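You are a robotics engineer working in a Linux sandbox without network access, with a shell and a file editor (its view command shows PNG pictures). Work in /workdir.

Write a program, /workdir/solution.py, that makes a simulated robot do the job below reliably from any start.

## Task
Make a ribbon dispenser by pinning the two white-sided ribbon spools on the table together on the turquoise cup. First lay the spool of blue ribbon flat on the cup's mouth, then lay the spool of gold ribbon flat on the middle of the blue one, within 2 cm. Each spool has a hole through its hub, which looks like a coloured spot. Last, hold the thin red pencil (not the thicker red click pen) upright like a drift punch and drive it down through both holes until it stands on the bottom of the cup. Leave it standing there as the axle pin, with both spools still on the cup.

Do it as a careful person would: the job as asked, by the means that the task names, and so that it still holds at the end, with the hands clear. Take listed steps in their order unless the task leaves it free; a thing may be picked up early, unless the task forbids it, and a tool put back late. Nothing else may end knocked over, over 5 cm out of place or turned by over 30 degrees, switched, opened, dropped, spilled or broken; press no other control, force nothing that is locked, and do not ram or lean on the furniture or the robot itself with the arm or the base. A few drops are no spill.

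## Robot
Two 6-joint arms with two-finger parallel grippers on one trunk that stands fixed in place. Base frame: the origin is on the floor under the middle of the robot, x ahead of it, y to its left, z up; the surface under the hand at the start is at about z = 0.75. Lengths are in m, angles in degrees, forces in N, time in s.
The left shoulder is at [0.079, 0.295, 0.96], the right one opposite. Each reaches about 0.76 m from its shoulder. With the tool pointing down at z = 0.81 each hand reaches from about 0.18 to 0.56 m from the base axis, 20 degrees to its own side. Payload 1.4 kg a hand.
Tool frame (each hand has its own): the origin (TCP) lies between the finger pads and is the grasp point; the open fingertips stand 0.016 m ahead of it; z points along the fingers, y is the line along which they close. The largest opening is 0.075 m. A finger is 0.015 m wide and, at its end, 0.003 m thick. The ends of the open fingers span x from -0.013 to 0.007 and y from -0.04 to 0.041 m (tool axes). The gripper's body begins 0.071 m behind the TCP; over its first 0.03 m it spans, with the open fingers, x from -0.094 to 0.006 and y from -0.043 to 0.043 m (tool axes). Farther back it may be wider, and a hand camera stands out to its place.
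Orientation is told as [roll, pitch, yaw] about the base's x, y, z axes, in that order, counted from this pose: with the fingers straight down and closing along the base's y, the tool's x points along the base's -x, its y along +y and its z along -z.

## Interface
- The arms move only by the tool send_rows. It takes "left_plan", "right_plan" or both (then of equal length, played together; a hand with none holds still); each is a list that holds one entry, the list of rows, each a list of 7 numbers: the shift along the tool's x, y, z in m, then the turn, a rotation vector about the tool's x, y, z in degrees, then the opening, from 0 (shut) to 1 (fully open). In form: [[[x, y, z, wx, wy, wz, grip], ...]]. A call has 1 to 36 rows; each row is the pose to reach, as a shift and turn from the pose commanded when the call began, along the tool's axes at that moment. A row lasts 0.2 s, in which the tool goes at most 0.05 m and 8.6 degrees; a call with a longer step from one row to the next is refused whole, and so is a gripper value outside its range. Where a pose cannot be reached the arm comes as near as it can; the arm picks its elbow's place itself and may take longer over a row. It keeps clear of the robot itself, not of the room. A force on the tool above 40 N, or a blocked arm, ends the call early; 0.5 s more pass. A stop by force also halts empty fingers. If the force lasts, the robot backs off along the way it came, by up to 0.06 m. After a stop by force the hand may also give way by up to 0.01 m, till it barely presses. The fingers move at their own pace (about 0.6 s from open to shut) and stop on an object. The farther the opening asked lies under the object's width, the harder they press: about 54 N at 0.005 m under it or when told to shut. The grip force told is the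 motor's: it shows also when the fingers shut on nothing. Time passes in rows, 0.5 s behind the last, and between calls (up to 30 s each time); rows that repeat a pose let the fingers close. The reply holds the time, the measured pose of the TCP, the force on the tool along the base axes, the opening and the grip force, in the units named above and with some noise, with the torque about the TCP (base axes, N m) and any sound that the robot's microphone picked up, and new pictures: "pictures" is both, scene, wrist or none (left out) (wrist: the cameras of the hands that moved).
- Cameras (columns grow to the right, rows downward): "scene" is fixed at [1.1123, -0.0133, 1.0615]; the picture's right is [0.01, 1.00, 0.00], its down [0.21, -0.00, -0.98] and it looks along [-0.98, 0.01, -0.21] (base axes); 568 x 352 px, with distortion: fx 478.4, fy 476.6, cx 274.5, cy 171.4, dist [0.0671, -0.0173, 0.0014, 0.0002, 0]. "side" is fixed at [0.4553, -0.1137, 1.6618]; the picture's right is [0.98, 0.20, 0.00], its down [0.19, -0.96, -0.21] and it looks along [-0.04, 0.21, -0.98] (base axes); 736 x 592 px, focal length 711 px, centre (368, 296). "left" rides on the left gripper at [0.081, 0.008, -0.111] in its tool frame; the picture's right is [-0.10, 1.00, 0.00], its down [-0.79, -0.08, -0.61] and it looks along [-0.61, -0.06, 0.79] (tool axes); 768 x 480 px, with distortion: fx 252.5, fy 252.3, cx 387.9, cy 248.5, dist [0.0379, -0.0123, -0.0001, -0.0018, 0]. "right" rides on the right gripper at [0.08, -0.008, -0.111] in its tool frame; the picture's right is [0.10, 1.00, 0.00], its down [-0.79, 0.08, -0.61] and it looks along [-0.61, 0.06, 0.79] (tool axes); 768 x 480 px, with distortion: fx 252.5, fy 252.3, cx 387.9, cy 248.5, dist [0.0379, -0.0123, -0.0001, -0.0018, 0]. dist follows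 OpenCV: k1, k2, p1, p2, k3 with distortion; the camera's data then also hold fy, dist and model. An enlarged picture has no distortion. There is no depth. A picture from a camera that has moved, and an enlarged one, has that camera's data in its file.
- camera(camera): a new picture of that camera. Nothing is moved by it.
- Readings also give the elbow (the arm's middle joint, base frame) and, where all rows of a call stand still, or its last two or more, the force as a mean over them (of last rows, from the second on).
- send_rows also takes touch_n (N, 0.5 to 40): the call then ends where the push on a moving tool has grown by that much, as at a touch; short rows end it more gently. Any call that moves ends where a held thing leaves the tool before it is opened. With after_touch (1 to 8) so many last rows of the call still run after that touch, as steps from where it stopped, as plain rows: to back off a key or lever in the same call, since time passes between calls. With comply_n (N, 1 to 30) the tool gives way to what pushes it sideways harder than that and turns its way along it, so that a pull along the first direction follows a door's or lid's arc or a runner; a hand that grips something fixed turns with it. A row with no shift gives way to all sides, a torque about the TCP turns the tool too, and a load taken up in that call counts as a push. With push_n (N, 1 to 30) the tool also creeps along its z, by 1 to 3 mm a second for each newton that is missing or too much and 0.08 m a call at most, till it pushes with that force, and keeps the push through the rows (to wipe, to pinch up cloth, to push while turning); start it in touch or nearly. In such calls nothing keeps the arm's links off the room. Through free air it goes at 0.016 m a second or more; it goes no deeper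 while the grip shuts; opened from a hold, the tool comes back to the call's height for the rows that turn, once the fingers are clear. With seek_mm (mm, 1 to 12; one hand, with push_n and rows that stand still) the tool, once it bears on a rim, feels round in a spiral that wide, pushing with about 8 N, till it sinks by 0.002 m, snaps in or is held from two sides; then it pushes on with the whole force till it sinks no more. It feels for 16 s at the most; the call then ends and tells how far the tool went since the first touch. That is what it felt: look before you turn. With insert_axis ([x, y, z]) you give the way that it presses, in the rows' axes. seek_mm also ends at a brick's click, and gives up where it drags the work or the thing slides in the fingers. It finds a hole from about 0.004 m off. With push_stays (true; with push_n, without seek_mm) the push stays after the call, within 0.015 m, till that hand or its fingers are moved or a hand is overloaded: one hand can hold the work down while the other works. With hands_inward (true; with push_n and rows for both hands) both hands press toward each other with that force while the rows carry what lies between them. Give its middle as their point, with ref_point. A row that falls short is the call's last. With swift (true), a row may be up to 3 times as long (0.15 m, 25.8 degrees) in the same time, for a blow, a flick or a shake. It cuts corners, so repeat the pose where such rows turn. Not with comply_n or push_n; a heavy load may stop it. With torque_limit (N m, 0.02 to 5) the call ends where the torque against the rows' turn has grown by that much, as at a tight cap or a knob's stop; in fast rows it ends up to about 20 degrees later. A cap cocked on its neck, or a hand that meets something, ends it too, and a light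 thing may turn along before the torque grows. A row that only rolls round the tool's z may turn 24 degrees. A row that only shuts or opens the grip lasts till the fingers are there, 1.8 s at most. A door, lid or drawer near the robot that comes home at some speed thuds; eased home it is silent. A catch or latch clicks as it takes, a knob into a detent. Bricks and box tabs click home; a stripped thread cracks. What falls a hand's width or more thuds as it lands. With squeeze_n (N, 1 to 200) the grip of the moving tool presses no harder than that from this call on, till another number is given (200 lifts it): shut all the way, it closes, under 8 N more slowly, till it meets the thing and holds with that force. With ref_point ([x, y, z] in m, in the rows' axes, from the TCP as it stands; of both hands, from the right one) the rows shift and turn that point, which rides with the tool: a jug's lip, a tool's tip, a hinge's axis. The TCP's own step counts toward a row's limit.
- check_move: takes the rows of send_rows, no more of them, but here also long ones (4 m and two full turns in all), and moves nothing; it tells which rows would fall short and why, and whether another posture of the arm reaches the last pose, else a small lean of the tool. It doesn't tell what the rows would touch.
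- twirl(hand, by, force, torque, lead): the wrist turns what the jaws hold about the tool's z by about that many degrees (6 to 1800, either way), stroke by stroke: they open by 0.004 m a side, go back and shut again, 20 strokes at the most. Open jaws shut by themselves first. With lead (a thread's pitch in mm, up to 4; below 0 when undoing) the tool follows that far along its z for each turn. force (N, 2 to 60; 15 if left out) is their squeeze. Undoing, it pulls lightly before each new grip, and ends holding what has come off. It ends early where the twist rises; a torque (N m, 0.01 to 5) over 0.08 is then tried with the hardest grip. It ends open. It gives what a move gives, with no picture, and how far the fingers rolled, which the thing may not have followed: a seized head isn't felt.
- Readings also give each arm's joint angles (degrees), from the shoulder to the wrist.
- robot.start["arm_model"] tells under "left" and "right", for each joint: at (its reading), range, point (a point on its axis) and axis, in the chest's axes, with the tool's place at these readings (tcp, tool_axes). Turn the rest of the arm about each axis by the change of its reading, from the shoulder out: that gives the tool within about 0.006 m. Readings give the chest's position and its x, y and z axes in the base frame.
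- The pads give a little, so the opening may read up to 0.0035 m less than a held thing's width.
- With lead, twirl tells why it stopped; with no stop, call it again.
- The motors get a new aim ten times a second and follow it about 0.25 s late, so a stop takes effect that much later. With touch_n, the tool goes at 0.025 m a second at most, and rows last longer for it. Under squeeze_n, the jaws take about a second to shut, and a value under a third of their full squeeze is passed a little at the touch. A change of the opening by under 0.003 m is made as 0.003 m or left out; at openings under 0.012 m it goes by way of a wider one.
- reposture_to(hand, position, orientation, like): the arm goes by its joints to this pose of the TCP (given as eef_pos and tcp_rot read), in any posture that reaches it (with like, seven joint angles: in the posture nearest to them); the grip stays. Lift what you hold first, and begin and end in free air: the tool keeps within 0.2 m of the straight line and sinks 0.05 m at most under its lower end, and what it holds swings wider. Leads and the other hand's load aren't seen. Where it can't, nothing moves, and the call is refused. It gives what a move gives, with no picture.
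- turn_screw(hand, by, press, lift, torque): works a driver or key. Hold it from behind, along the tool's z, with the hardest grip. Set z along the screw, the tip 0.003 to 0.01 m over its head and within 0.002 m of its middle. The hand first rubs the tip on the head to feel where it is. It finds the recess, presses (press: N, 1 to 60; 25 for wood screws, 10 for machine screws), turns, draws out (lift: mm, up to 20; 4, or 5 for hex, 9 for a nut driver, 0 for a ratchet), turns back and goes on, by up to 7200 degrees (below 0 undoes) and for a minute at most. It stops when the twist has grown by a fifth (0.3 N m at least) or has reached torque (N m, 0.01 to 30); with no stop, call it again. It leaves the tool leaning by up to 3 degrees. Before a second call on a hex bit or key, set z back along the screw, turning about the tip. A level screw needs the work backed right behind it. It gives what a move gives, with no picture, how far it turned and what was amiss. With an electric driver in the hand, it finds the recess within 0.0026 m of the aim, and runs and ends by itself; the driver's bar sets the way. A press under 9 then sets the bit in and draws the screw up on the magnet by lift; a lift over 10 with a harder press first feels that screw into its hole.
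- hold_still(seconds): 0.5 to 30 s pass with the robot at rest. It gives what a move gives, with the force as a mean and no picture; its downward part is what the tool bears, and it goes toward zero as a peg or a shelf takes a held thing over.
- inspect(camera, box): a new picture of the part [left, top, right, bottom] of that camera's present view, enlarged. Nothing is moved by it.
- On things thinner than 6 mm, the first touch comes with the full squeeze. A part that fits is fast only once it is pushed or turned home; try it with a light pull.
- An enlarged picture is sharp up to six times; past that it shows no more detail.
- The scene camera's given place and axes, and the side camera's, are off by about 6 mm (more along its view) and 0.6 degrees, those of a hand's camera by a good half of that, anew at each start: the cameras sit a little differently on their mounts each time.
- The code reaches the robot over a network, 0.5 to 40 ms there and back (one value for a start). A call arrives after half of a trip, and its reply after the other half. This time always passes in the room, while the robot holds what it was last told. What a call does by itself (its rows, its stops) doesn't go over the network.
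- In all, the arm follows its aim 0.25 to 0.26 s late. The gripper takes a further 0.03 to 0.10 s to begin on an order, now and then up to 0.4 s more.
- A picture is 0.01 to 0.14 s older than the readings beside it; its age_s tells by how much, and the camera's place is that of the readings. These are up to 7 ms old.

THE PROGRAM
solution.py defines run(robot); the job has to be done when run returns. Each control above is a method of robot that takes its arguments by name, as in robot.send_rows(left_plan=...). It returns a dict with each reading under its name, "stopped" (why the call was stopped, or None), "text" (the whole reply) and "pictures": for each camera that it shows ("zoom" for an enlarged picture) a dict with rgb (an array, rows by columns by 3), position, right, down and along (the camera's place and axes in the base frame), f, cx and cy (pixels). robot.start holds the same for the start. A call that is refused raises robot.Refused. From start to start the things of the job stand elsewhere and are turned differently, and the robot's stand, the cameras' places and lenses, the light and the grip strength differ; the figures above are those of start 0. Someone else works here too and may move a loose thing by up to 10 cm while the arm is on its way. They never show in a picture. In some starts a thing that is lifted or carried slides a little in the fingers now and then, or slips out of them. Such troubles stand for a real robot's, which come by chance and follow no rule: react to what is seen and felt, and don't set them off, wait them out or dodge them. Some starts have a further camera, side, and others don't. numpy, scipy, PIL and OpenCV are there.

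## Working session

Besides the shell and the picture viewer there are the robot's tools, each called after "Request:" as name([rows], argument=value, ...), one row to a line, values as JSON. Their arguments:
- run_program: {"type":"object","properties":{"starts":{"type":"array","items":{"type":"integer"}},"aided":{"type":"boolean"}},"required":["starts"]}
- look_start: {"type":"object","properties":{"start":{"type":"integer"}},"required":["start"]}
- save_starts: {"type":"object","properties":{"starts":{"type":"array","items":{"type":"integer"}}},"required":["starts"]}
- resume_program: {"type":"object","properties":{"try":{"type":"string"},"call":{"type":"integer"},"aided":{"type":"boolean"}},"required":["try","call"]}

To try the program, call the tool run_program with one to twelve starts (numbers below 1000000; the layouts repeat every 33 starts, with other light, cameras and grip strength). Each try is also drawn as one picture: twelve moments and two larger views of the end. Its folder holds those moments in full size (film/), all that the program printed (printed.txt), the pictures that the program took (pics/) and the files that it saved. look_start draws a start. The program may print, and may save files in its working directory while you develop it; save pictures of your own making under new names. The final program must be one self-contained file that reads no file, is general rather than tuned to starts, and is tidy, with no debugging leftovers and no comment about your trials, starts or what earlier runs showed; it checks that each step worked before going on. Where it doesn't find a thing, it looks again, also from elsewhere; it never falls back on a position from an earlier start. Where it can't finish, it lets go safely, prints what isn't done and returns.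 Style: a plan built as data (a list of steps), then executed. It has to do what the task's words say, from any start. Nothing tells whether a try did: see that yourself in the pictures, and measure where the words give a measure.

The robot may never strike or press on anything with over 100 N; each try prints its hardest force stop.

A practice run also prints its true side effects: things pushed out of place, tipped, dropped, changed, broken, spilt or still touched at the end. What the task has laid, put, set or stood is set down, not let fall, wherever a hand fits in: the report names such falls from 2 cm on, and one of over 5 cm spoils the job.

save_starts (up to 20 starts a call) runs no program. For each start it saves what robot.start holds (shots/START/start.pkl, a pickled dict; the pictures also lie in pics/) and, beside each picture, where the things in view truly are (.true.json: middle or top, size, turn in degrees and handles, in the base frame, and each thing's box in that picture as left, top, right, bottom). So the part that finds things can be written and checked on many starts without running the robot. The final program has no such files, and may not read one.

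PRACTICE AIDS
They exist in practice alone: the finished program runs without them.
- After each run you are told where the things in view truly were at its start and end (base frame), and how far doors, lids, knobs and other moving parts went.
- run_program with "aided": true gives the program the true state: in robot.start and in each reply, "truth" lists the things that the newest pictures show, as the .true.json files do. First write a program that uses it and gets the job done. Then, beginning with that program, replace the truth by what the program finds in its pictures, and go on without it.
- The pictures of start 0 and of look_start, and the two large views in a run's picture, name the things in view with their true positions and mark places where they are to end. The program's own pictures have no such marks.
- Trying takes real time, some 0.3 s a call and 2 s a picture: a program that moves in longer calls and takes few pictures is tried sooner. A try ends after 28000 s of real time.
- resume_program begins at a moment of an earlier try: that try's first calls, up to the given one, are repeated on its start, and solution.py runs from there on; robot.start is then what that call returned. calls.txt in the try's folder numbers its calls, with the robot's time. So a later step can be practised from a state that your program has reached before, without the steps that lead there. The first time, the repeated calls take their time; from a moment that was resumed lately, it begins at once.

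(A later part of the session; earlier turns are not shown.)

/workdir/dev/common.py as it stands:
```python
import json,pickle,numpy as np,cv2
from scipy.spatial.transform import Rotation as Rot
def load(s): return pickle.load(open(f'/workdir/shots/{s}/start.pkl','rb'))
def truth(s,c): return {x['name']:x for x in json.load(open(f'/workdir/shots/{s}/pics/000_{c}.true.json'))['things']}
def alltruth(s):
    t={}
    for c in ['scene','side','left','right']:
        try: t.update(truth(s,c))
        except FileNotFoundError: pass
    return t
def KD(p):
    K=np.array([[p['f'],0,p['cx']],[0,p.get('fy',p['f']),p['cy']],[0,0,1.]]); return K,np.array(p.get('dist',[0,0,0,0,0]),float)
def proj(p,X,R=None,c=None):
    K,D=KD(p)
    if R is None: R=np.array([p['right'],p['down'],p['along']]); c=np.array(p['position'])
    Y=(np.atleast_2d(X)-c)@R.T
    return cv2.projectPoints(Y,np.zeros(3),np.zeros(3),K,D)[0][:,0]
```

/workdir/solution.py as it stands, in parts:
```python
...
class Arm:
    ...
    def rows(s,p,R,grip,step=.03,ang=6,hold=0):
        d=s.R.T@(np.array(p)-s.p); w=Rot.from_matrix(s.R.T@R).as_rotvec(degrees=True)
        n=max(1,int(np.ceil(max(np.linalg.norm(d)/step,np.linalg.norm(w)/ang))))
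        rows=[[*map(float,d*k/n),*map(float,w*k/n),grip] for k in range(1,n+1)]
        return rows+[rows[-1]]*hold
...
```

```bash
cd /workdir/runs/002_start0; ls . pics; cut -c1-260 printed.txt | sed 's/ gap 0.075//'; head -5 calls.txt | cut -c1-300
```

```text
.:
calls.txt
film
film.png
log.pkl
pics
printed.txt
solution.py

pics:
000_left.json
000_left.png
000_right.json
000_right.png
000_scene.json
000_scene.png
000_side.json
000_side.png
002_left.json
002_left.png
002_scene.json
002_scene.png
003_zoom.json
003_zoom.png
057_scene.json
057_scene.png
058_zoom.json
058_zoom.png
059_scene.json
059_scene.png
060_zoom.json
060_zoom.png
park right t 2.2 cmd [ 0.3  -0.32  1.  ] err mm [ 0.7 -0.1 -2.2] rot err [-0.2  0.4  0. ] F [2.0, 0.8, -1.3] q [-4.0, 3.3, 0.0, 97.2, 79.9, 90.2, -3.9] 
time_s: 2.2
left_eef_pos: [0.3249, 0.2229, 1.0]
left_tcp_rot: [-0.5, -0.1, 0.0]
left_force: [0.7, -0.1, -0.5]
left_ft_torque: [-0.01, 0.0, 0.0]
left_finger_gap: 0.075
left_grasp_force: 0.1
left_joint angles: [13.8, 10.1, 0.0, 89.1, 80.6, 89.6, 13.8]
left_elbow: [0.124, 0.2839, 1.22]
right_eef_pos: [0.3007, -0.3201, 0.9978]
right_tcp_rot: [-0.2, 0.4, 0.0]
right_force: [2.0, 0.8, -1.3]
right_ft_torque: [-0.03, -0.06, -0.04]
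right_finger_gap: 0.075
right_grasp_force: 0.1
right_joint angles: [-4.0, 3.3, 0.0, 97.2, 79.9, 90.2, -3.9]
right_elbow: [0.0951, -0.3021, 1.2241]
right joints allow a turn about the tool's z of: [130.0, -120.0]
chest position: [-0.0002, 0.0, 0.9599]
chest axes: [[1.0, 0.0, 0.0], [0.0, 1.0, 0.0], [0.0, 0.0, 1.0]]
dict_keys(['stopped', 'text', 'time_s', 'left_eef_pos', 'left_tcp_rot', 'left_force', 'left_ft_torque', 'left_finger_gap', 'left_grasp_force', 'left_joint angles', 'left_elbow', 'right_eef_pos', 'right_tcp_rot', 'right_force', 'right_ft_torque', 'right_finger_
a left t 4.1 cmd [0.45 0.12 0.92] err mm [-3.2  3.5  1.1] rot err [0.1 0.2 0.4] F [-6.9, 3.4, -1.5] q [24.5, 26.0, 0.0, 85.8, 48.4, 90.0, -0.1] 
time_s: 4.1
left_eef_pos: [0.4468, 0.1235, 0.9211]
left_tcp_rot: [0.0, -19.8, -24.6]
left_force: [-6.9, 3.4, -1.5]
left_ft_torque: [0.02, 0.01, 0.06]
left_finger_gap: 0.075
left_grasp_force: 0.0
left_joint angles: [24.5, 26.0, 0.0, 85.8, 48.4, 90.0, -0.1]
left_elbow: [0.1829, 0.2439, 1.197]
right_eef_pos: [0.3008, -0.3203, 0.9977]
right_tcp_rot: [-0.2, 0.4, 0.0]
right_force: [2.1, 1.2, 0.1]
right_ft_torque: [-0.03, -0.01, -0.04]
right_finger_gap: 0.075
right_grasp_force: 0.0
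right_joint angles: [-4.0, 3.3, 0.0, 97.2, 79.8, 90.2, -3.9]
right_elbow: [0.0951, -0.3021, 1.2241]
left joints allow a turn about the tool's z of: [120.0, -120.0]
chest position: [-0.0002, 0.0, 0.9599]
chest axes: [[1.0, 0.0, 0.0], [0.0, 1.0, 0.0], [0.0, 0.0, 1.0]]
3.01 times; it has an f, cx and cy of its own {'position': array([0.3479, 0.1779, 0.9978]), 'right': array([0.4987, 0.8661, 0.0313]), 'down': array([ 0.453 , -0.2912,  0.8426]), 'along': array([ 0.7389, -0.406 , -0.5377]), 'f': 759.8, 'cx': 394.3, 'cy': 241.3,
hold left t 5.0 cmd [0.45 0.12 0.92] err mm [-3.2  3.4  1.2] rot err [0.1 0.2 0.4] F [-4.5, 2.3, -1.1] q [24.6, 25.9, 0.0, 85.8, 48.4, 90.0, -0.1] 
hold left t 5.7 cmd [0.45 0.12 0.92] err mm [-3.2  3.4  1.2] rot err [0.1 0.2 0.3] F [-3.9, 2.3, -1.4] q [24.6, 25.9, 0.0, 85.8, 48.4, 90.0, -0.1] 
hold left t 6.4 cmd [0.45 0.12 0.92] err mm [-3.2  3.4  1.2] rot err [0.1 0.2 0.3] F [-4.3, 2.6, -1.5] q [24.6, 25.9, 0.0, 85.8, 48.4, 90.0, -0.1] 
ax0 1 left t 7.2 cmd [0.451 0.12  0.92 ] err mm [-2.1  2.1  1.9] rot err [-0.  -0.1  0.3] F [-6.7, 3.3, -1.4] q [24.6, 26.2, 0.0, 85.3, 48.4, 90.0, -0.1] 
ax0 1 left t 7.9 cmd [0.452 0.12  0.92 ] err mm [-1.6  1.7  2. ] rot err [-0.  -0.1  0.3] F [-5.3, 0.9, -2.5] q [24.5, 26.5, 0.0, 84.9, 48.4, 90.0, -0.1] 
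ax0 1 left t 8.6 cmd [0.453 0.12  0.92 ] err mm [-0.7  1.2  1.7] rot err [-0.1 -0.2  0.3] F [-4.3, 1.9, -0.7] q [24.5, 26.9, 0.0, 84.5, 48.5, 90.0, -0.1] 
ax0 1 left t 9.4 cmd [0.454 0.12  0.92 ] err mm [-0.6  1.6  1.3] rot err [-0.1 -0.2  0.4] F [-8.6, 3.3, -1.4] q [24.4, 27.0, 0.0, 84.3, 48.5, 90.0, -0.2] 
ax0 1 left t 10.1 cmd [0.455 0.12  0.92 ] err mm [-0.5  0.8  2.6] rot err [-0.1 -0.4  0.3] F [-5.6, 1.8, -0.7] q [24.4, 27.2, 0.0, 83.9, 48.6, 90.0, -0.3] 
ax0 -1 left t 10.8 cmd [0.454 0.12  0.92 ] err mm [0.4 0.5 2.7] rot err [-0.1 -0.5  0.3] F [-0.8, -0.3, 0.1] q [24.5, 27.1, 0.0, 83.9, 48.5, 90.0, -0.3] 
ax0 -1 left t 11.6 cmd [0.453 0.12  0.92 ] err mm [1.2 0.3 2.5] rot err [-0.1 -0.4  0.2] F [-1.3, -0.1, -0.3] q [24.5, 27.1, 0.0, 83.9, 48.6, 90.0, -0.2] 
ax0 -1 left t 12.3 cmd [0.452 0.12  0.92 ] err mm [2.2 0.3 2.6] rot err [-0.1 -0.5  0.2] F [1.4, -1.2, 0.7] q [24.5, 27.1, 0.0, 83.9, 48.5, 90.0, -0.2] 
ax0 -1 left t 13.1 cmd [0.451 0.12  0.92 ] err mm [1.3 0.7 0.5] rot err [ 0.  -0.1  0.2] F [2.2, 0.2, 0.3] q [24.6, 27.1, 0.0, 84.3, 48.5, 90.0, -0.2] 
ax0 -1 left t 13.8 cmd [0.45 0.12 0.92] err mm [ 1.5  1.  -0.6] rot err [0.1 0.1 0.1] F [3.0, -0.4, 0.2] q [24.6, 27.1, 0.0, 84.6, 48.5, 90.0, -0.2] 
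ax0 -1 left t 14.5 cmd [0.449 0.12  0.92 ] err mm [ 1.   1.6 -2.3] rot err [0.3 0.3 0.1] F [4.0, -2.0, 0.0] q [24.6, 27.1, 0.0, 84.9, 48.4, 90.0, -0.2] 
ax0 -1 left t 15.3 cmd [0.448 0.12  0.92 ] err mm [ 0.3  1.8 -4.1] rot err [0.4 0.6 0.1] F [3.7, -0.9, 0.6] q [24.7, 27.1, 0.0, 85.3, 48.3, 90.0, -0.2] 
ax0 -1 left t 16.0 cmd [0.447 0.12  0.92 ] err mm [ 0.6  1.5 -4.3] rot err [0.4 0.7 0.1] F [6.0, -1.3, 0.5] q [24.7, 27.0, 0.0, 85.4, 48.3, 90.0, -0.2] 
ax0 3 left t 16.7 cmd [0.45 0.12 0.92] err mm [-1.9  2.2 -4.3] rot err [0.4 0.7 0.1] F [0.5, -0.2, -1.4] q [24.6, 27.0, 0.0, 85.4, 48.3, 90.0, -0.2] 
ax1 1 left t 17.5 cmd [0.45  0.121 0.92 ] err mm [-1.7  1.4 -4.2] rot err [0.4 0.7 0.1] F [1.1, -0.6, 0.6] q [24.6, 27.0, 0.0, 85.4, 48.3, 90.0, -0.2] 
ax1 1 left t 18.2 cmd [0.45  0.122 0.92 ] err mm [-1.5  1.  -4.3] rot err [0.4 0.7 0.2] F [0.2, -0.2, -0.3] q [24.5, 27.0, 0.0, 85.4, 48.3, 90.0, -0.3] 
ax1 1 left t 18.9 cmd [0.45  0.123 0.92 ] err mm [-1.3  0.3 -4.2] rot err [0.4 0.6 0.2] F [3.5, -1.5, 0.6] q [24.5, 27.0, 0.0, 85.4, 48.3, 90.0, -0.4] 
ax1 1 left t 19.7 cmd [0.45  0.124 0.92 ] err mm [-1.2 -0.5 -4.2] rot err [0.4 0.6 0.2] F [3.3, -1.6, 0.7] q [24.4, 27.0, 0.0, 85.4, 48.3, 90.0, -0.4] 
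ax1 1 left t 20.4 cmd [0.45  0.125 0.92 ] err mm [-0.8 -0.6 -4.3] rot err [0.4 0.6 0.1] F [3.0, -2.8, 0.1] q [24.3, 27.0, 0.0, 85.4, 48.3, 89.9, -0.6] 
ax1 -1 left t 21.2 cmd [0.45  0.124 0.92 ] err mm [-0.8  0.4 -4.3] rot err [0.4 0.6 0.1] F [2.3, -1.7, 0.8] q [24.3, 27.0, 0.0, 85.4, 48.3, 89.9, -0.6] 
ax1 -1 left t 21.9 cmd [0.45  0.123 0.92 ] err mm [-0.9  1.  -4.3] rot err [0.4 0.6 0.1] F [2.0, -0.3, -0.6] q [24.4, 27.0, 0.0, 85.4, 48.3, 90.0, -0.5] 
ax1 -1 left t 22.6 cmd [0.45  0.122 0.92 ] err mm [-1.3  1.5 -4.2] rot err [0.4 0.6 0. ] F [1.8, 0.0, -0.3] q [24.5, 27.0, 0.0, 85.4, 48.3, 90.0, -0.5] 
ax1 -1 left t 23.4 cmd [0.45  0.121 0.92 ] err mm [-1.5  2.1 -4.1] rot err [ 0.4  0.6 -0.1] F [1.0, -0.7, -0.6] q [24.5, 27.0, 0.0, 85.4, 48.3, 90.0, -0.5] 
ax1 -1 left t 24.1 cmd [0.45 0.12 0.92] err mm [-1.5  2.7 -4.2] rot err [ 0.5  0.6 -0. ] F [-1.5, 0.9, -1.2] q [24.6, 27.0, 0.0, 85.4, 48.3, 90.0, -0.5] 
ax1 -1 left t 24.9 cmd [0.45  0.119 0.92 ] err mm [-1.6  3.5 -4.1] rot err [ 0.5  0.6 -0. ] F [-1.3, 1.3, -1.1] q [24.6, 27.0, 0.0, 85.4, 48.3, 90.0, -0.5] 
ax1 -1 left t 25.6 cmd [0.45  0.118 0.92 ] err mm [-1.4  3.1 -3.4] rot err [ 0.3  0.5 -0.2] F [-1.7, 1.8, -1.2] q [24.7, 27.0, 0.0, 85.3, 48.3, 90.0, -0.4] 
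ax1 -1 left t 26.3 cmd [0.45  0.117 0.92 ] err mm [-2.   2.9 -3. ] rot err [ 0.3  0.5 -0.2] F [-1.7, 0.9, -2.5] q [24.9, 27.0, 0.0, 85.3, 48.3, 90.0, -0.2] 
ax1 3 left t 27.1 cmd [0.45 0.12 0.92] err mm [-1.3  1.4 -3.3] rot err [0.3 0.5 0. ] F [-0.2, 0.4, -0.2] q [24.7, 27.0, 0.0, 85.3, 48.3, 90.0, -0.3] 
ax2 1 left t 27.8 cmd [0.45  0.12  0.921] err mm [-1.3  1.4 -4.3] rot err [0.3 0.5 0. ] F [-1.5, 0.1, -1.5] q [24.7, 27.0, 0.0, 85.3, 48.3, 90.0, -0.3] 
ax2 1 left t 28.5 cmd [0.45  0.12  0.922] err mm [-1.4  1.2 -5.2] rot err [0.3 0.4 0. ] F [-0.8, 0.3, -1.1] q [24.7, 27.0, 0.0, 85.3, 48.3, 90.0, -0.3] 
ax2 1 left t 29.3 cmd [0.45  0.12  0.923] err mm [-1.6  1.2 -5.9] rot err [ 0.3  0.5 -0.1] F [-2.2, 0.5, -1.9] q [24.8, 27.0, 0.0, 85.2, 48.4, 90.0, -0.3] 
ax2 1 left t 30.0 cmd [0.45  0.12  0.924] err mm [-1.7  0.9 -6.1] rot err [ 0.3  0.5 -0.1] F [-1.2, 0.1, -2.5] q [24.8, 27.0, 0.0, 85.0, 48.6, 90.0, -0.3] 
ax2 1 left t 30.8 cmd [0.45  0.12  0.925] err mm [-1.6  0.9 -7.1] rot err [ 0.3  0.5 -0.1] F [-0.3, -0.3, -2.0] q [24.8, 27.0, 0.0, 85.0, 48.6, 90.0, -0.3] 
ax2 -1 left t 31.5 cmd [0.45  0.12  0.924] err mm [-1.6  0.9 -6. ] rot err [ 0.3  0.5 -0.1] F [-0.7, -0.2, -0.9] q [24.8, 27.0, 0.0, 85.0, 48.6, 90.0, -0.3] 
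ax2 -1 left t 32.2 cmd [0.45  0.12  0.923] err mm [-1.4  1.  -4.8] rot err [0.3 0.5 0. ] F [3.9, -1.9, -0.5] q [24.7, 26.9, 0.0, 85.0, 48.6, 90.0, -0.3] 
ax2 -1 left t 33.0 cmd [0.45  0.12  0.922] err mm [-1.3  1.1 -4. ] rot err [0.3 0.5 0. ] F [-1.2, 0.1, -1.5] q [24.7, 27.0, 0.0, 85.0, 48.6, 90.0, -0.3] 
ax2 -1 left t 33.7 cmd [0.45  0.12  0.921] err mm [-1.3  0.9 -2.9] rot err [0.3 0.5 0. ] F [1.4, -0.2, -0.2] q [24.7, 27.0, 0.0, 85.0, 48.6, 90.0, -0.3] 
ax2 -1 left t 34.5 cmd [0.45 0.12 0.92] err mm [-1.2  1.  -2. ] rot err [0.3 0.5 0. ] F [-0.4, -0.6, -0.6] q [24.7, 27.0, 0.0, 85.0, 48.6, 90.0, -0.3] 
ax2 -1 left t 35.2 cmd [0.45  0.12  0.919] err mm [-0.9  0.6 -1. ] rot err [ 0.3  0.3 -0.1] F [5.0, -2.3, 0.8] q [24.8, 27.0, 0.0, 85.0, 48.4, 90.0, -0.3] 
ax2 -1 left t 35.9 cmd [0.45  0.12  0.918] err mm [-0.7  1.  -0.1] rot err [0.3 0.3 0. ] F [2.3, -0.1, 1.6] q [24.7, 27.0, 0.0, 85.0, 48.4, 90.0, -0.3] 
ax2 -1 left t 36.7 cmd [0.45  0.12  0.917] err mm [0.1 0.6 1.1] rot err [0.2 0.1 0. ] F [4.3, -1.0, 1.1] q [24.7, 27.0, 0.0, 85.0, 48.2, 90.0, -0.3] 
ax2 3 left t 37.4 cmd [0.45 0.12 0.92] err mm [ 0.1  0.7 -1.8] rot err [0.2 0.1 0. ] F [1.1, -1.1, 0.1] q [24.7, 27.0, 0.0, 85.0, 48.2, 90.0, -0.3] 
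{'stopped': None, 'text': "left hand would fall short: row 2, 3, 4 (row 2: the arm can't take that pose from this posture; short by 0.024 m and 0.0 degrees; no clear posture reaches the last pose from here)", 'left hand would fall short': "row 2, 3, 4 (row 2: 
far left t 38.6 cmd [0.62 0.05 0.9 ] err mm [-101.3   39.3   13.3] rot err [ -2.8 -12.  -15.1] F [-6.5, 1.7, 0.1] q [24.1, 64.7, 0.0, 19.4, 83.6, 90.7, 8.9] 
back left t 40.1 cmd [0.5  0.05 0.95] err mm [-103.6   75.6  -16.2] rot err [ -2.5 -11.  -14.7] F [8.0, -4.5, 1.7] q [26.6, 23.1, 0.0, 86.3, 59.4, 91.2, 11.8] 
turn left t 43.7 cmd [0.5  0.05 0.92] err mm [-98.2  73.3 -16.2] rot err [ -2.5 -11.  -14.2] F [2.7, -1.5, 0.8] q [34.8, 19.7, 0.0, 99.8, 49.7, 92.9, -69.8] 
1 2.2 s send_rows
2 4.1 s send_rows
3 4.2 s inspect
4 5.0 s send_rows
5 5.7 s send_rows
```

```bash
cd /workdir; cat > dev/mont.py <<'E'
import sys
from PIL import Image,ImageDraw
def mont(files,out,cols=2,w=768,h=480):
    M=Image.new('RGB',(w*cols,h*((len(files)+cols-1)//cols)))
    for i,f in enumerate(files):
        im=Image.open(f) if isinstance(f,str) else Image.fromarray(f)
        s=min(w/im.width,h/im.height); im=im.convert('RGB').resize((int(im.width*s),int(im.height*s)),Image.LANCZOS)
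        if isinstance(f,str): ImageDraw.Draw(im).text((2,2),f.split('/')[-1],fill=(255,255,0))
        M.paste(im,((i%cols)*w,(i//cols)*h))
    M.save(out)
if __name__=='__main__':
    c,w,h=map(int,sys.argv[1].split(','))
    mont(sys.argv[2:],'/workdir/view/a.png',c,w,h)
E
cd runs/002_start0/pics; python3 /workdir/dev/mont.py 2,768,480 002_left.png 003_zoom.png 058_zoom.png 060_zoom.png; cat 003_zoom.json 058_zoom.json; file *zoom.png
```

```text
{"position": [0.3479, 0.1779, 0.9978], "right": [0.4987, 0.8661, 0.0313], "down": [0.453, -0.2912, 0.8426], "along": [0.7389, -0.406, -0.5377], "f": 759.8, "cx": 394.3, "cy": 241.3, "age_s": 0.031}{"position": [1.1123, -0.0133, 1.0615], "right": [0.0069, 1.0, 0.0], "down": [0.2122, -0.0015, -0.9772], "along": [-0.9772, 0.0067, -0.2122], "f": 1051.6, "cx": 92.0, "cy": 346.6, "age_s": 0.025}bash: file: command not found
```

View /workdir/view/a.png

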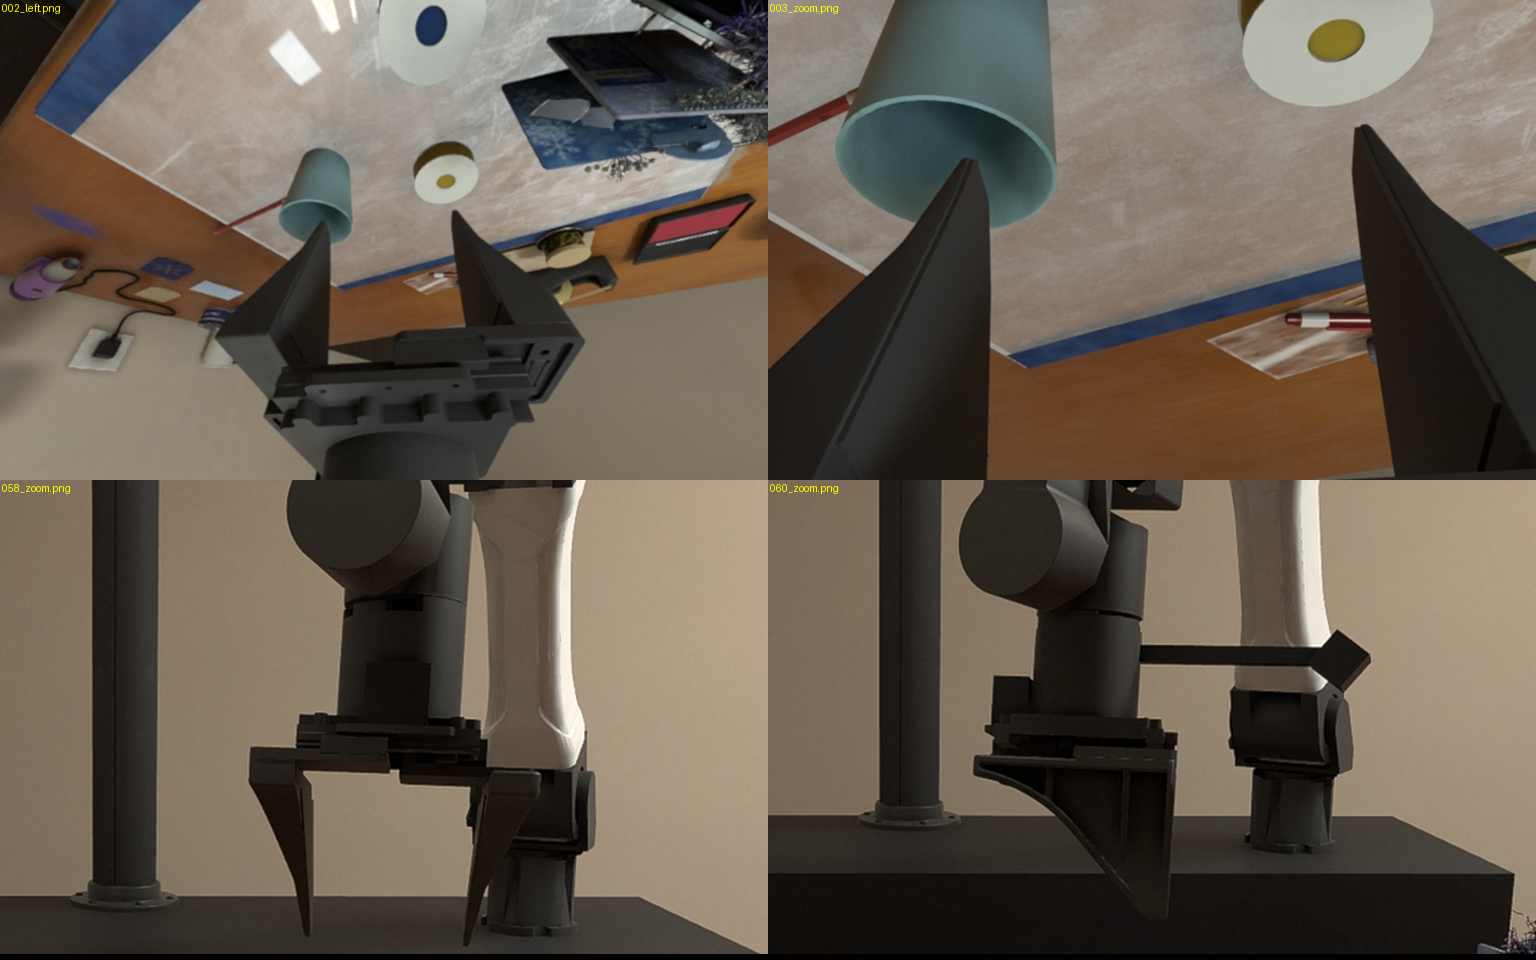

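```bash
cd /workdir/dev; cat > kin0.py <<'E'
from common import *
np.set_printoptions(precision=4,suppress=True,linewidth=160)
def zero_model(st,side):
    m=st['arm_model'][side]; idx=[0,1,3,4,5,6]
    P=np.array(m['point'])[idx];A=np.array(m['axis'])[idx];q=np.array(m['at'])[idx]
    t=np.array(m['tcp']);R=np.array(m['tool_axes']).T
    ref=np.array([0,0,90,90,90,0.])
    for j in range(6):
        r=Rot.from_rotvec(A[j]/np.linalg.norm(A[j])*(ref[j]-q[j]),degrees=True).as_matrix()
        P[j+1:]=(P[j+1:]-P[j])@r.T+P[j];A[j+1:]=A[j+1:]@r.T;t=r@(t-P[j])+P[j];R=r@R
    return P,A,t,R
for side in ['left','right']:
    Z=[zero_model(load(s),side) for s in range(20)]
    for k in range(4): print(side,k,'\n',np.mean([z[k] for z in Z],0),np.std([z[k] for z in Z],0).max())
for s in range(20):
    p=load(s)['pictures']; print(s,p['scene']['position'],p['scene']['along'],p['side']['position'])
E
python3 kin0.py
```

```text
left 0 
 [[ 0.06    0.3    -0.0409]
 [ 0.08    0.3    -0.    ]
 [ 0.08    0.3     0.264 ]
 [ 0.325   0.3     0.324 ]
 [ 0.3645  0.3     0.25  ]
 [ 0.325   0.3     0.2147]] 4.020319462122018e-05
left 1 
 [[ 0.  0. -1.]
 [-0.  1.  0.]
 [-0.  1. -0.]
 [-0.  1. -0.]
 [ 1.  0.  0.]
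 [-0.  0.  1.]] 8.886846526934572e-05
left 2 
 [0.281  0.3    0.0837] 4.3727634452377296e-05
left 3 
 [[-1. -0.  0.]
 [ 0.  1. -0.]
 [-0. -0. -1.]] 9.76332061746018e-05
right 0 
 [[ 0.06   -0.3    -0.0409]
 [ 0.08   -0.3    -0.    ]
 [ 0.08   -0.3     0.264 ]
 [ 0.325  -0.3     0.324 ]
 [ 0.3645 -0.3     0.25  ]
 [ 0.325  -0.3     0.2147]] 3.5364705241377784e-05
right 1 
 [[ 0.  0.  1.]
 [ 0.  1.  0.]
 [ 0.  1. -0.]
 [ 0.  1. -0.]
 [-1.  0. -0.]
 [ 0. -0. -1.]] 8.862262245960668e-05
right 2 
 [ 0.281  -0.3     0.0837] 3.3228454836301056e-05
right 3 
 [[-1.  0.  0.]
 [ 0.  1. -0.]
 [-0. -0. -1.]] 8.862262245960665e-05
0 [ 1.1123 -0.0133  1.0615] [-0.9772  0.0067 -0.2122] [ 0.4553 -0.1137  1.6618]
1 [1.0318 0.1693 1.2016] [-0.8543 -0.2508 -0.4553] [ 0.4983 -0.1776  1.6662]
2 [0.9931 0.3363 1.0629] [-0.8376 -0.4943 -0.2328] [ 0.5342 -0.026   1.6543]
3 [ 1.4741 -0.0863  1.3585] [-0.9048  0.0035 -0.4258] [ 0.5641 -0.348   1.6454]
4 [1.1477 0.0297 1.04  ] [-0.9789 -0.0521 -0.1975] [ 0.5407 -0.0524  1.67  ]
5 [ 1.0752 -0.0781  1.1349] [-0.9373  0.0887 -0.337 ] [ 0.7465 -0.1499  1.9277]
6 [0.8528 0.4741 1.2025] [-0.6541 -0.622  -0.4305] [ 0.5327 -0.1348  1.6535]
7 [0.9899 0.3088 1.2251] [-0.748  -0.457  -0.4813] [ 0.4886 -0.2118  1.6688]
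8 [0.9364 0.8941 1.1446] [-0.5145 -0.8314 -0.2101] [0.1699 0.1037 1.6369]
9 [1.003  0.4223 1.062 ] [-0.81   -0.5372 -0.2351] [ 0.491  -0.2355  1.988 ]
10 [ 1.0697 -0.0604  1.1932] [-0.8933  0.1463 -0.425 ] [0.5315 0.1448 2.0258]
11 [0.6744 0.5864 1.2074] [-0.3376 -0.8449 -0.4148] [ 0.3392 -0.3809  1.9968]
12 [ 1.1181 -0.1097  1.0377] [-0.9603  0.2134 -0.1796] [0.4856 0.0222 1.6615]
13 [0.7661 0.8476 1.112 ] [-0.48   -0.8489 -0.2214] [0.1142 0.202  1.6803]
14 [ 1.1177 -0.0878  1.2107] [-0.8842  0.1565 -0.4401] [ 0.5091 -0.1773  1.6696]
15 [1.1114 0.0829 1.1952] [-0.8952 -0.1277 -0.427 ] [ 0.5935 -0.2163  1.6169]
16 [ 0.9863 -0.4298  1.1545] [-0.746   0.5733 -0.3387] [0.5255 0.0316 1.7418]
17 [1.0802 0.0755 1.0992] [-0.9537 -0.097  -0.2847] [ 0.5793 -0.1373  1.6308]
18 [0.8956 0.4839 1.1909] [-0.6475 -0.6406 -0.4126] [ 0.3732 -0.3194  1.6191]
19 [1.1536 0.5744 1.195 ] [-0.8251 -0.4553 -0.3345] [0.4327 0.1872 1.7948]
```

```bash
cd /workdir/dev; cat > kin.py <<'E'
import numpy as np
from scipy.spatial.transform import Rotation as Rot
DOWN = np.diag([-1., 1., -1.])
ARM_BASE = {'left': np.array([.06, .3, .96]), 'right': np.array([.06, -.3, .96])}
SHOULDER_OUT, UPPER_ARM, FOREARM, WRIST_LINK = .02, .264, np.array([.245, 0, .06]), .074
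WRIST_TO_TCP = np.array([.044, 0, .1663])
JOINT_LOW = np.array([-148., -88, 14, -88, -88, -118])
JOINT_HIGH = np.array([148., 118, 175, 88, 88, 118])
def rot(axes, angles):
    return Rot.from_euler(axes, angles, degrees=True).as_matrix()
def forward(side, q, links=False):
    h, a, e, w, v, r = q
    Rh = rot('z', h); pitch = a + e + w - 180
    elbow = ARM_BASE[side] + Rh @ (np.array([SHOULDER_OUT, 0, 0]) + rot('y', a) @ [0, 0, UPPER_ARM])
    knuckle = elbow + Rh @ rot('y', a + e - 90) @ FOREARM
    wrist = knuckle + Rh @ rot('y', pitch) @ [0, 0, -WRIST_LINK]
    R = Rh @ rot('YXZ', [pitch, v, r]) @ DOWN
    if links: return elbow,knuckle,wrist
    return wrist + R @ WRIST_TO_TCP, R
def inverse(side, p, R):
    """vectorised; nan where out of reach"""
    p, R = np.asarray(p, float), np.asarray(R, float)
    w = p - R @ WRIST_TO_TCP - ARM_BASE[side]
    h = np.arctan2(w[..., 1], w[..., 0]); c, s = np.cos(h)[...,None], np.sin(h)[...,None]
    M = R @ DOWN
    m0, m1, m2 = c * M[..., 0, :] + s * M[..., 1, :], c * M[..., 1, :] - s * M[..., 0, :], M[..., 2, :]
    pitch = np.arctan2(m0[..., 2], m2[..., 2]); v = -np.arcsin(np.clip(m1[..., 2], -1, 1)); r = np.arctan2(m1[..., 0], m1[..., 1])
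    x = np.hypot(w[..., 0], w[..., 1]) - SHOULDER_OUT + WRIST_LINK * np.sin(pitch)
    z = w[..., 2] + WRIST_LINK * np.cos(pitch)
    fore = np.linalg.norm(FOREARM)
    with np.errstate(invalid='ignore'):
        bend = np.arccos((x * x + z * z - UPPER_ARM ** 2 - fore ** 2) / (2 * UPPER_ARM * fore))
    a = np.arctan2(x, z) - np.arctan2(fore * np.sin(bend), UPPER_ARM + fore * np.cos(bend))
    e = bend + np.arctan2(FOREARM[2], FOREARM[0])
    return np.degrees(np.stack([h, a, e, pitch + np.pi - a - e, v, r], -1))
def leaning(az, tilt):
    az,tilt=np.broadcast_arrays(az,tilt)
    return rot('ZY', np.stack([az, -tilt],-1)) @ DOWN
E
cat > reach.py <<'E'
from common import *
from kin import *
np.set_printoptions(precision=4,suppress=True,linewidth=160)
st=load(1)
for side in ['left','right']:
    R=rot('xyz',st[side+'_tcp_rot'])@DOWN;q=inverse(side,st[side+'_eef_pos'],R);print(q,st[side+'_joint angles'],forward(side,q)[0])
lo=JOINT_LOW+[5,5,22,5,8,8];hi=JOINT_HIGH-[5,5,5,5,8,8]
az=np.arange(-180,180,5.)
def ok(side,xy,zs,t):
    R=leaning(az,t);g=np.ones(len(az),bool)
    for z in zs:
        q=inverse(side,np.r_[xy,z]+0*R[:,0],R); g&=((q>lo)&(q<hi)).all(1)
    return g
for s in range(20):
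    T=alltruth(s);cup=T['brush water cup']['centre'][:2]
    for n,zc in [('blue ribbon spool',.865),('gold ribbon spool',.889)]:
        o=''
        for side in ['left','right']:
            o+=f' | {side[0]}: '
            for t in [-30,-15,0,10,20,30,35,40,45,50,55]:
                a=ok(side,T[n]['centre'][:2],[.78,.82],t);b=ok(side,cup,[zc,zc+.04],t)
                if a.any() and b.any(): o+=f'{t}({a.sum()},{b.sum()}) '
        print(s,n[:4],o)
E
python3 reach.py
```

```text
[-29.4166  12.5705  94.0206  73.2529  -0.4855  29.1177] [29.4, 12.6, 0.0, 94.0, 73.2, 89.5, 29.2] [0.3028 0.1369 0.965 ]
[ 27.7746  10.1861  88.1759  81.3626   0.3068 -27.875 ] [27.8, 10.2, 0.0, 88.1, 81.3, 89.7, 27.8] [ 0.2978 -0.1505  1.0032]
0 blue  | l: -30(30,8) -15(49,7) 20(43,24) 30(40,30) 35(39,30) 40(38,32) 45(37,32) 50(35,32) 55(34,32)  | r: 30(8,22) 35(16,26) 40(20,27) 45(22,28) 50(24,28) 55(25,29) 
0 gold  | l: -30(10,6) -15(10,4) 20(34,18) 30(34,27) 35(34,28) 40(34,30) 45(34,30) 50(34,30) 55(32,30)  | r: 50(10,28) 55(14,28) 
1 blue  | l: 30(40,8) 35(38,16) 40(38,20) 45(36,23) 50(34,24) 55(32,25)  | r: -30(14,5) -15(18,2) 20(42,9) 30(40,25) 35(40,27) 40(38,28) 45(38,29) 50(36,29) 55(36,30) 
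1 gold  | l: 35(34,13) 40(34,18) 45(32,21) 50(32,23) 55(32,24)  | r: 50(10,29) 55(14,29) 
2 blue  | l: -30(24,10) -15(40,10) 0(46,4) 20(43,32) 30(41,34) 35(39,34) 40(38,33) 45(37,32) 50(36,32) 55(35,32)  | r: -30(22,10) -15(30,10) 0(46,4) 20(42,32) 30(40,34) 35(40,34) 40(38,33) 45(38,32) 50(36,32) 55(35,32) 
2 gold  | l: -30(10,8) -15(10,8) 20(37,28) 30(35,30) 35(35,32) 40(35,32) 45(35,32) 50(33,32) 55(33,32)  | r: 45(12,32) 50(16,32) 55(18,32) 
3 blue  | l: -30(22,6) -15(33,4) 20(43,14) 30(41,26) 35(39,28) 40(39,29) 45(37,30) 50(36,30) 55(35,30)  | r: -30(11,12) -15(12,14) 0(16,20) 10(45,44) 20(42,38) 30(38,36) 35(37,36) 40(36,36) 45(35,34) 50(35,34) 55(34,34) 
3 gold  | l: 50(3,29) 55(11,30)  | r: 45(7,34) 50(13,32) 55(17,32) 
4 blue  | l: -30(34,10) -15(49,10) 0(47,6) 20(43,33) 30(40,33) 35(39,33) 40(38,33) 45(36,33) 50(35,33) 55(34,32)  | r: 30(17,26) 35(21,28) 40(23,29) 45(25,30) 50(26,30) 55(27,30) 
4 gold  | l: -30(2,8) 30(18,31) 35(22,31) 40(24,32) 45(26,32) 50(26,32) 55(27,32)  | r: 55(1,29) 
5 blue  | l: -30(26,10) -15(48,10) 0(46,4) 20(42,32) 30(40,34) 35(40,34) 40(38,33) 45(37,32) 50(36,32) 55(34,32)  | r: 30(15,34) 35(20,34) 40(23,33) 45(24,32) 50(25,32) 55(26,32) 
5 gold  | l: -30(2,8) 30(18,30) 35(22,32) 40(24,32) 45(26,32) 50(26,32) 55(28,32)  | r: 35(13,32) 40(18,32) 45(20,32) 50(22,32) 55(24,32) 
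6 blue  | l: -30(35,10) -15(49,8) 20(43,29) 30(40,32) 35(39,33) 40(38,33) 45(36,33) 50(35,33) 55(34,31)  | r: -30(15,16) -15(18,20) 0(29,47) 10(45,45) 20(43,43) 30(41,40) 35(40,39) 40(38,37) 45(37,37) 50(36,35) 55(35,35) 
6 gold  | l: -30(9,8) -15(8,4) 20(31,23) 30(33,29) 35(33,31) 40(33,31) 45(33,31) 50(33,31) 55(32,31)  | r: 45(9,35) 50(14,35) 55(17,33) 
7 blue  | l: -30(22,6) -15(33,4) 20(43,10) 30(41,24) 35(39,26) 40(39,28) 45(37,28) 50(36,30) 55(35,30)  | r: -30(18,9) -15(24,8) 20(43,28) 30(41,32) 35(39,32) 40(39,32) 45(37,32) 50(37,32) 55(35,32) 
7 gold  | l: -30(4,4) 30(23,22) 35(25,24) 40(27,26) 45(27,28) 50(28,28) 55(29,28)  | r: 50(6,31) 55(12,31) 
8 blue  | l: -30(28,10) -15(48,10) 0(46,6) 20(42,33) 30(40,33) 35(40,33) 40(38,33) 45(37,33) 50(36,33) 55(34,32)  | r: -30(16,15) -15(19,18) 0(41,40) 10(45,45) 20(43,43) 30(41,39) 35(40,38) 40(39,37) 45(37,36) 50(37,35) 55(35,34) 
8 gold  | l: 35(10,31) 40(16,32) 45(20,32) 50(22,32) 55(23,32)  | r: 40(6,35) 45(13,34) 50(17,34) 55(19,33) 
9 blue  | l: -30(33,16) -15(49,20) 0(47,46) 10(45,44) 20(43,42) 30(40,40) 35(39,38) 40(38,38) 45(36,36) 50(35,36) 55(34,34)  | r: -30(6,12) -15(3,10) 20(18,35) 30(27,35) 35(29,35) 40(29,34) 45(30,33) 50(30,33) 55(30,33) 
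9 gold  | l: -30(9,16) -15(10,16) 0(7,28) 20(33,40) 30(34,38) 35(34,36) 40(34,36) 45(33,34) 50(33,34) 55(32,34)  | r: 
10 blue  | l: -30(36,2) 30(40,14) 35(39,20) 40(38,23) 45(36,24) 50(35,26) 55(33,27)  | r: 30(41,11) 35(39,18) 40(39,22) 45(37,24) 50(37,24) 55(35,26) 
10 gold  | l: 30(29,10) 35(31,17) 40(31,21) 45(31,23) 50(31,25) 55(31,26)  | r: 55(4,25) 
11 blue  | l:  | r: 40(37,13) 45(36,18) 50(36,20) 55(34,22) 
11 gold  | l:  | r: 50(4,19) 55(11,21) 
12 blue  | l: 35(39,4) 40(38,14) 45(37,18) 50(35,20) 55(35,22)  | r: 30(10,10) 35(18,17) 40(20,21) 45(23,23) 50(24,25) 55(26,26) 
12 gold  | l: 40(29,11) 45(29,16) 50(29,20) 55(30,22)  | r: 
13 blue  | l: 50(36,6) 55(35,12)  | r: 30(15,13) 35(20,19) 40(23,22) 45(24,24) 50(25,25) 55(26,27) 
13 gold  | l: 55(25,10)  | r: 55(8,25) 
14 blue  | l: 30(40,6) 35(39,16) 40(38,20) 45(36,22) 50(35,24) 55(34,25)  | r: 30(22,6) 35(24,16) 40(26,20) 45(27,22) 50(28,24) 55(28,25) 
14 gold  | l: 35(22,12) 40(24,18) 45(26,21) 50(26,23) 55(28,24)  | r: 
15 blue  | l: -30(23,5) -15(35,1) 30(41,23) 35(39,26) 40(38,27) 45(37,29) 50(36,29) 55(35,29)  | r: 30(7,23) 35(16,26) 40(20,27) 45(22,29) 50(24,29) 55(25,29) 
15 gold  | l: 40(11,26) 45(16,27) 50(19,28) 55(21,29)  | r: 45(9,27) 50(13,28) 55(17,29) 
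16 blue  | l: -30(18,3) 30(41,17) 35(40,21) 40(39,24) 45(37,25) 50(37,27) 55(35,27)  | r: -30(1,6) 30(16,25) 35(21,27) 40(23,28) 45(25,29) 50(26,30) 55(27,30) 
16 gold  | l: 30(3,13) 35(15,19) 40(19,23) 45(21,25) 50(23,25) 55(25,27)  | r: 45(12,28) 50(16,28) 55(18,29) 
17 blue  | l: -30(32,10) -15(49,10) 0(47,4) 20(43,32) 30(40,34) 35(39,34) 40(38,33) 45(36,32) 50(35,32) 55(34,32)  | r: -30(10,10) -15(11,10) 0(10,4) 20(36,32) 30(36,34) 35(34,34) 40(34,33) 45(34,32) 50(34,32) 55(34,32) 
17 gold  | l: -30(11,8) -15(12,8) 20(41,28) 30(38,30) 35(37,32) 40(36,32) 45(35,32) 50(35,32) 55(34,32)  | r: 50(9,32) 55(13,32) 
18 blue  | l: -30(26,6) -15(42,2) 20(43,12) 30(41,25) 35(39,27) 40(38,29) 45(37,29) 50(36,29) 55(35,30)  | r: -30(9,11) -15(8,12) 0(6,12) 20(32,36) 30(33,35) 35(33,34) 40(33,34) 45(33,34) 50(33,34) 55(32,33) 
18 gold  | l: -30(1,5) 30(16,23) 35(21,25) 40(23,27) 45(25,28) 50(26,29) 55(27,29)  | r: 55(8,32) 
19 blue  | l: 45(35,10) 50(34,15) 55(33,18)  | r: -30(3,3) 30(22,18) 35(24,22) 40(26,24) 45(27,26) 50(28,27) 55(28,28) 
19 gold  | l: 45(18,6) 50(21,13) 55(22,16)  | r: 
```

```bash
cd /workdir; cat > dev/explib.py <<'E'
import pickle, cv2
np.set_printoptions(precision=2,suppress=True,linewidth=160)
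LOG=[]
def rec(tag,r,**kw): LOG.append(dict(tag=tag,r=r,**kw))
def dump(): pickle.dump(LOG,open('log.pkl','wb'))
class Arm:
    def __init__(s,robot,side):
        s.r=robot;s.side=side;s.last=robot.start
        s.cmd=s.q(); s.grip=1.; s.lag=np.array([[.25,.4,.45,.3,.2,.2],[-.25,-.4,-.45,-.3,-.2,-.2]])
    def meas(s):
        return np.array(s.last[s.side+'_eef_pos']),rot('xyz',s.last[s.side+'_tcp_rot'])@DOWN
    def q(s): return inverse(s.side,*s.meas())
    def send(s,qs,**kw):
        for i in range(0,len(qs),36):
            p0,R0=forward(s.side,s.cmd);rows=[]
            for q in qs[i:i+36]:
                p,R=forward(s.side,q)
                rows.append([*map(float,R0.T@(p-p0)),*map(float,Rot.from_matrix(R0.T@R).as_rotvec(degrees=True)),s.grip])
            s.last=s.r.send_rows(**{s.side+'_plan':[rows]},**kw); s.cmd=q
            if s.last['stopped']: print('STOP',s.last['stopped']); s.cmd=s.q(); break
    def path(s,q,step=.035,ang=7,q0=None):
        q0=s.cmd if q0 is None else q0
        P=[forward(s.side,q0+(q-q0)*k/10) for k in range(11)]
        n=max(max(np.linalg.norm(a[0]-b[0])/step,np.degrees(Rot.from_matrix(a[1].T@b[1]).magnitude())/ang) for a,b in zip(P,P[1:]))
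        n=max(1,int(np.ceil(n*10)))
        return [q0+(q-q0)*k/n for k in range(1,n+1)]
    def go(s,p,R,step=.035,hold=0,**kw):
        q=inverse(s.side,p,R); assert np.isfinite(q).all()
        s.send(s.path(q,step)+[q]*hold,**kw)
    def err(s,p,R): 
        mp,mR=s.meas(); return R.T@(mp-p)*1e3
    def backlash(s,qt):
        q0=s.q();e=qt-q0;cmd=s.cmd.copy()
        act=np.abs(e)>np.array([.04,.06,.06,.1,.1,.2])
        for j in range(6):
            cmd[j]=qt[j]+s.lag[int(e[j]<0),j] if act[j] else q0[j]+s.lag[:,j].mean()
        s.send([cmd,cmd])
        q1=s.q()
        for j in range(6):
            if act[j]: s.lag[int(e[j]<0),j]=cmd[j]-q1[j] if abs(q1[j]-q0[j])>.05 else s.lag[int(e[j]<0),j]+np.sign(e[j])*.1
    def dither(s,qt,amp):
        s.send([qt+amp*(-1)**k*(1-k/10) for k in range(11) for _ in range(1)]+[qt])
E
cat > dev/e2.py <<'E'
def run(robot):
    T={t['name']:t for t in robot.start['truth']}
    rng=np.random.default_rng(1)
    arms={k:Arm(robot,k) for k in ['left','right']}
    park=lambda a:a.go([.25,.36 if a.side=='left' else -.36,1.05],leaning(0,0))
    for a in arms.values(): park(a)
    C=[np.array(T[n]['centre']) for n in ['blue ribbon spool','gold ribbon spool','brush water cup']]
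    mid=np.mean(C,0)
    for a in arms.values():
        n=0
        while n<9:
            p=np.r_[mid[:2]+rng.uniform(-.1,.1,2),rng.uniform(.93,1.03)]
            d=p-ARM_BASE[a.side];az=np.degrees(np.arctan2(d[1],d[0]))+rng.uniform(-70,70);R=leaning(az,rng.uniform(0,45))
            q=inverse(a.side,p,R)
            if not((q>JOINT_LOW+[5,5,22,5,8,8])&(q<JOINT_HIGH-8)).all(): continue
            cam=p+R@[.081,0,-.111];vis=0
            for c in C:
                y=R.T@(c-cam);al=y@[-.61,0,.79];u=y[1]/al;v=y@[-.79,0,-.61]/al
                vis+= al>0 and abs(u)<1.2 and -.8<v<-.15
            if vis<3 and not (vis==2 and rng.random()<.02): continue
            n+=1
            a.go(p,R,hold=1);print(a.side,'go   q',q,'lag',a.cmd-a.q(),'err',a.err(p,R))
            if n%2:
                for i in range(3):
                    a.backlash(q);print('      backl e',q-a.q(),'err',a.err(p,R),'lag',a.lag[0],a.lag[1])
            else:
                for amp in [.8,1.5]:
                    a.dither(q,amp*np.array([.6,1,1,1,1,1]));print('      dith',amp,'e',q-a.q(),'err',a.err(p,R))
            r=robot.camera(camera=a.side);rec('pic',r,side=a.side,cmd=a.cmd,last=a.last)
        park(a)
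    dump()
E
cat dev/kin.py dev/explib.py dev/e2.py > solution.py
```

```text
(no output)
```

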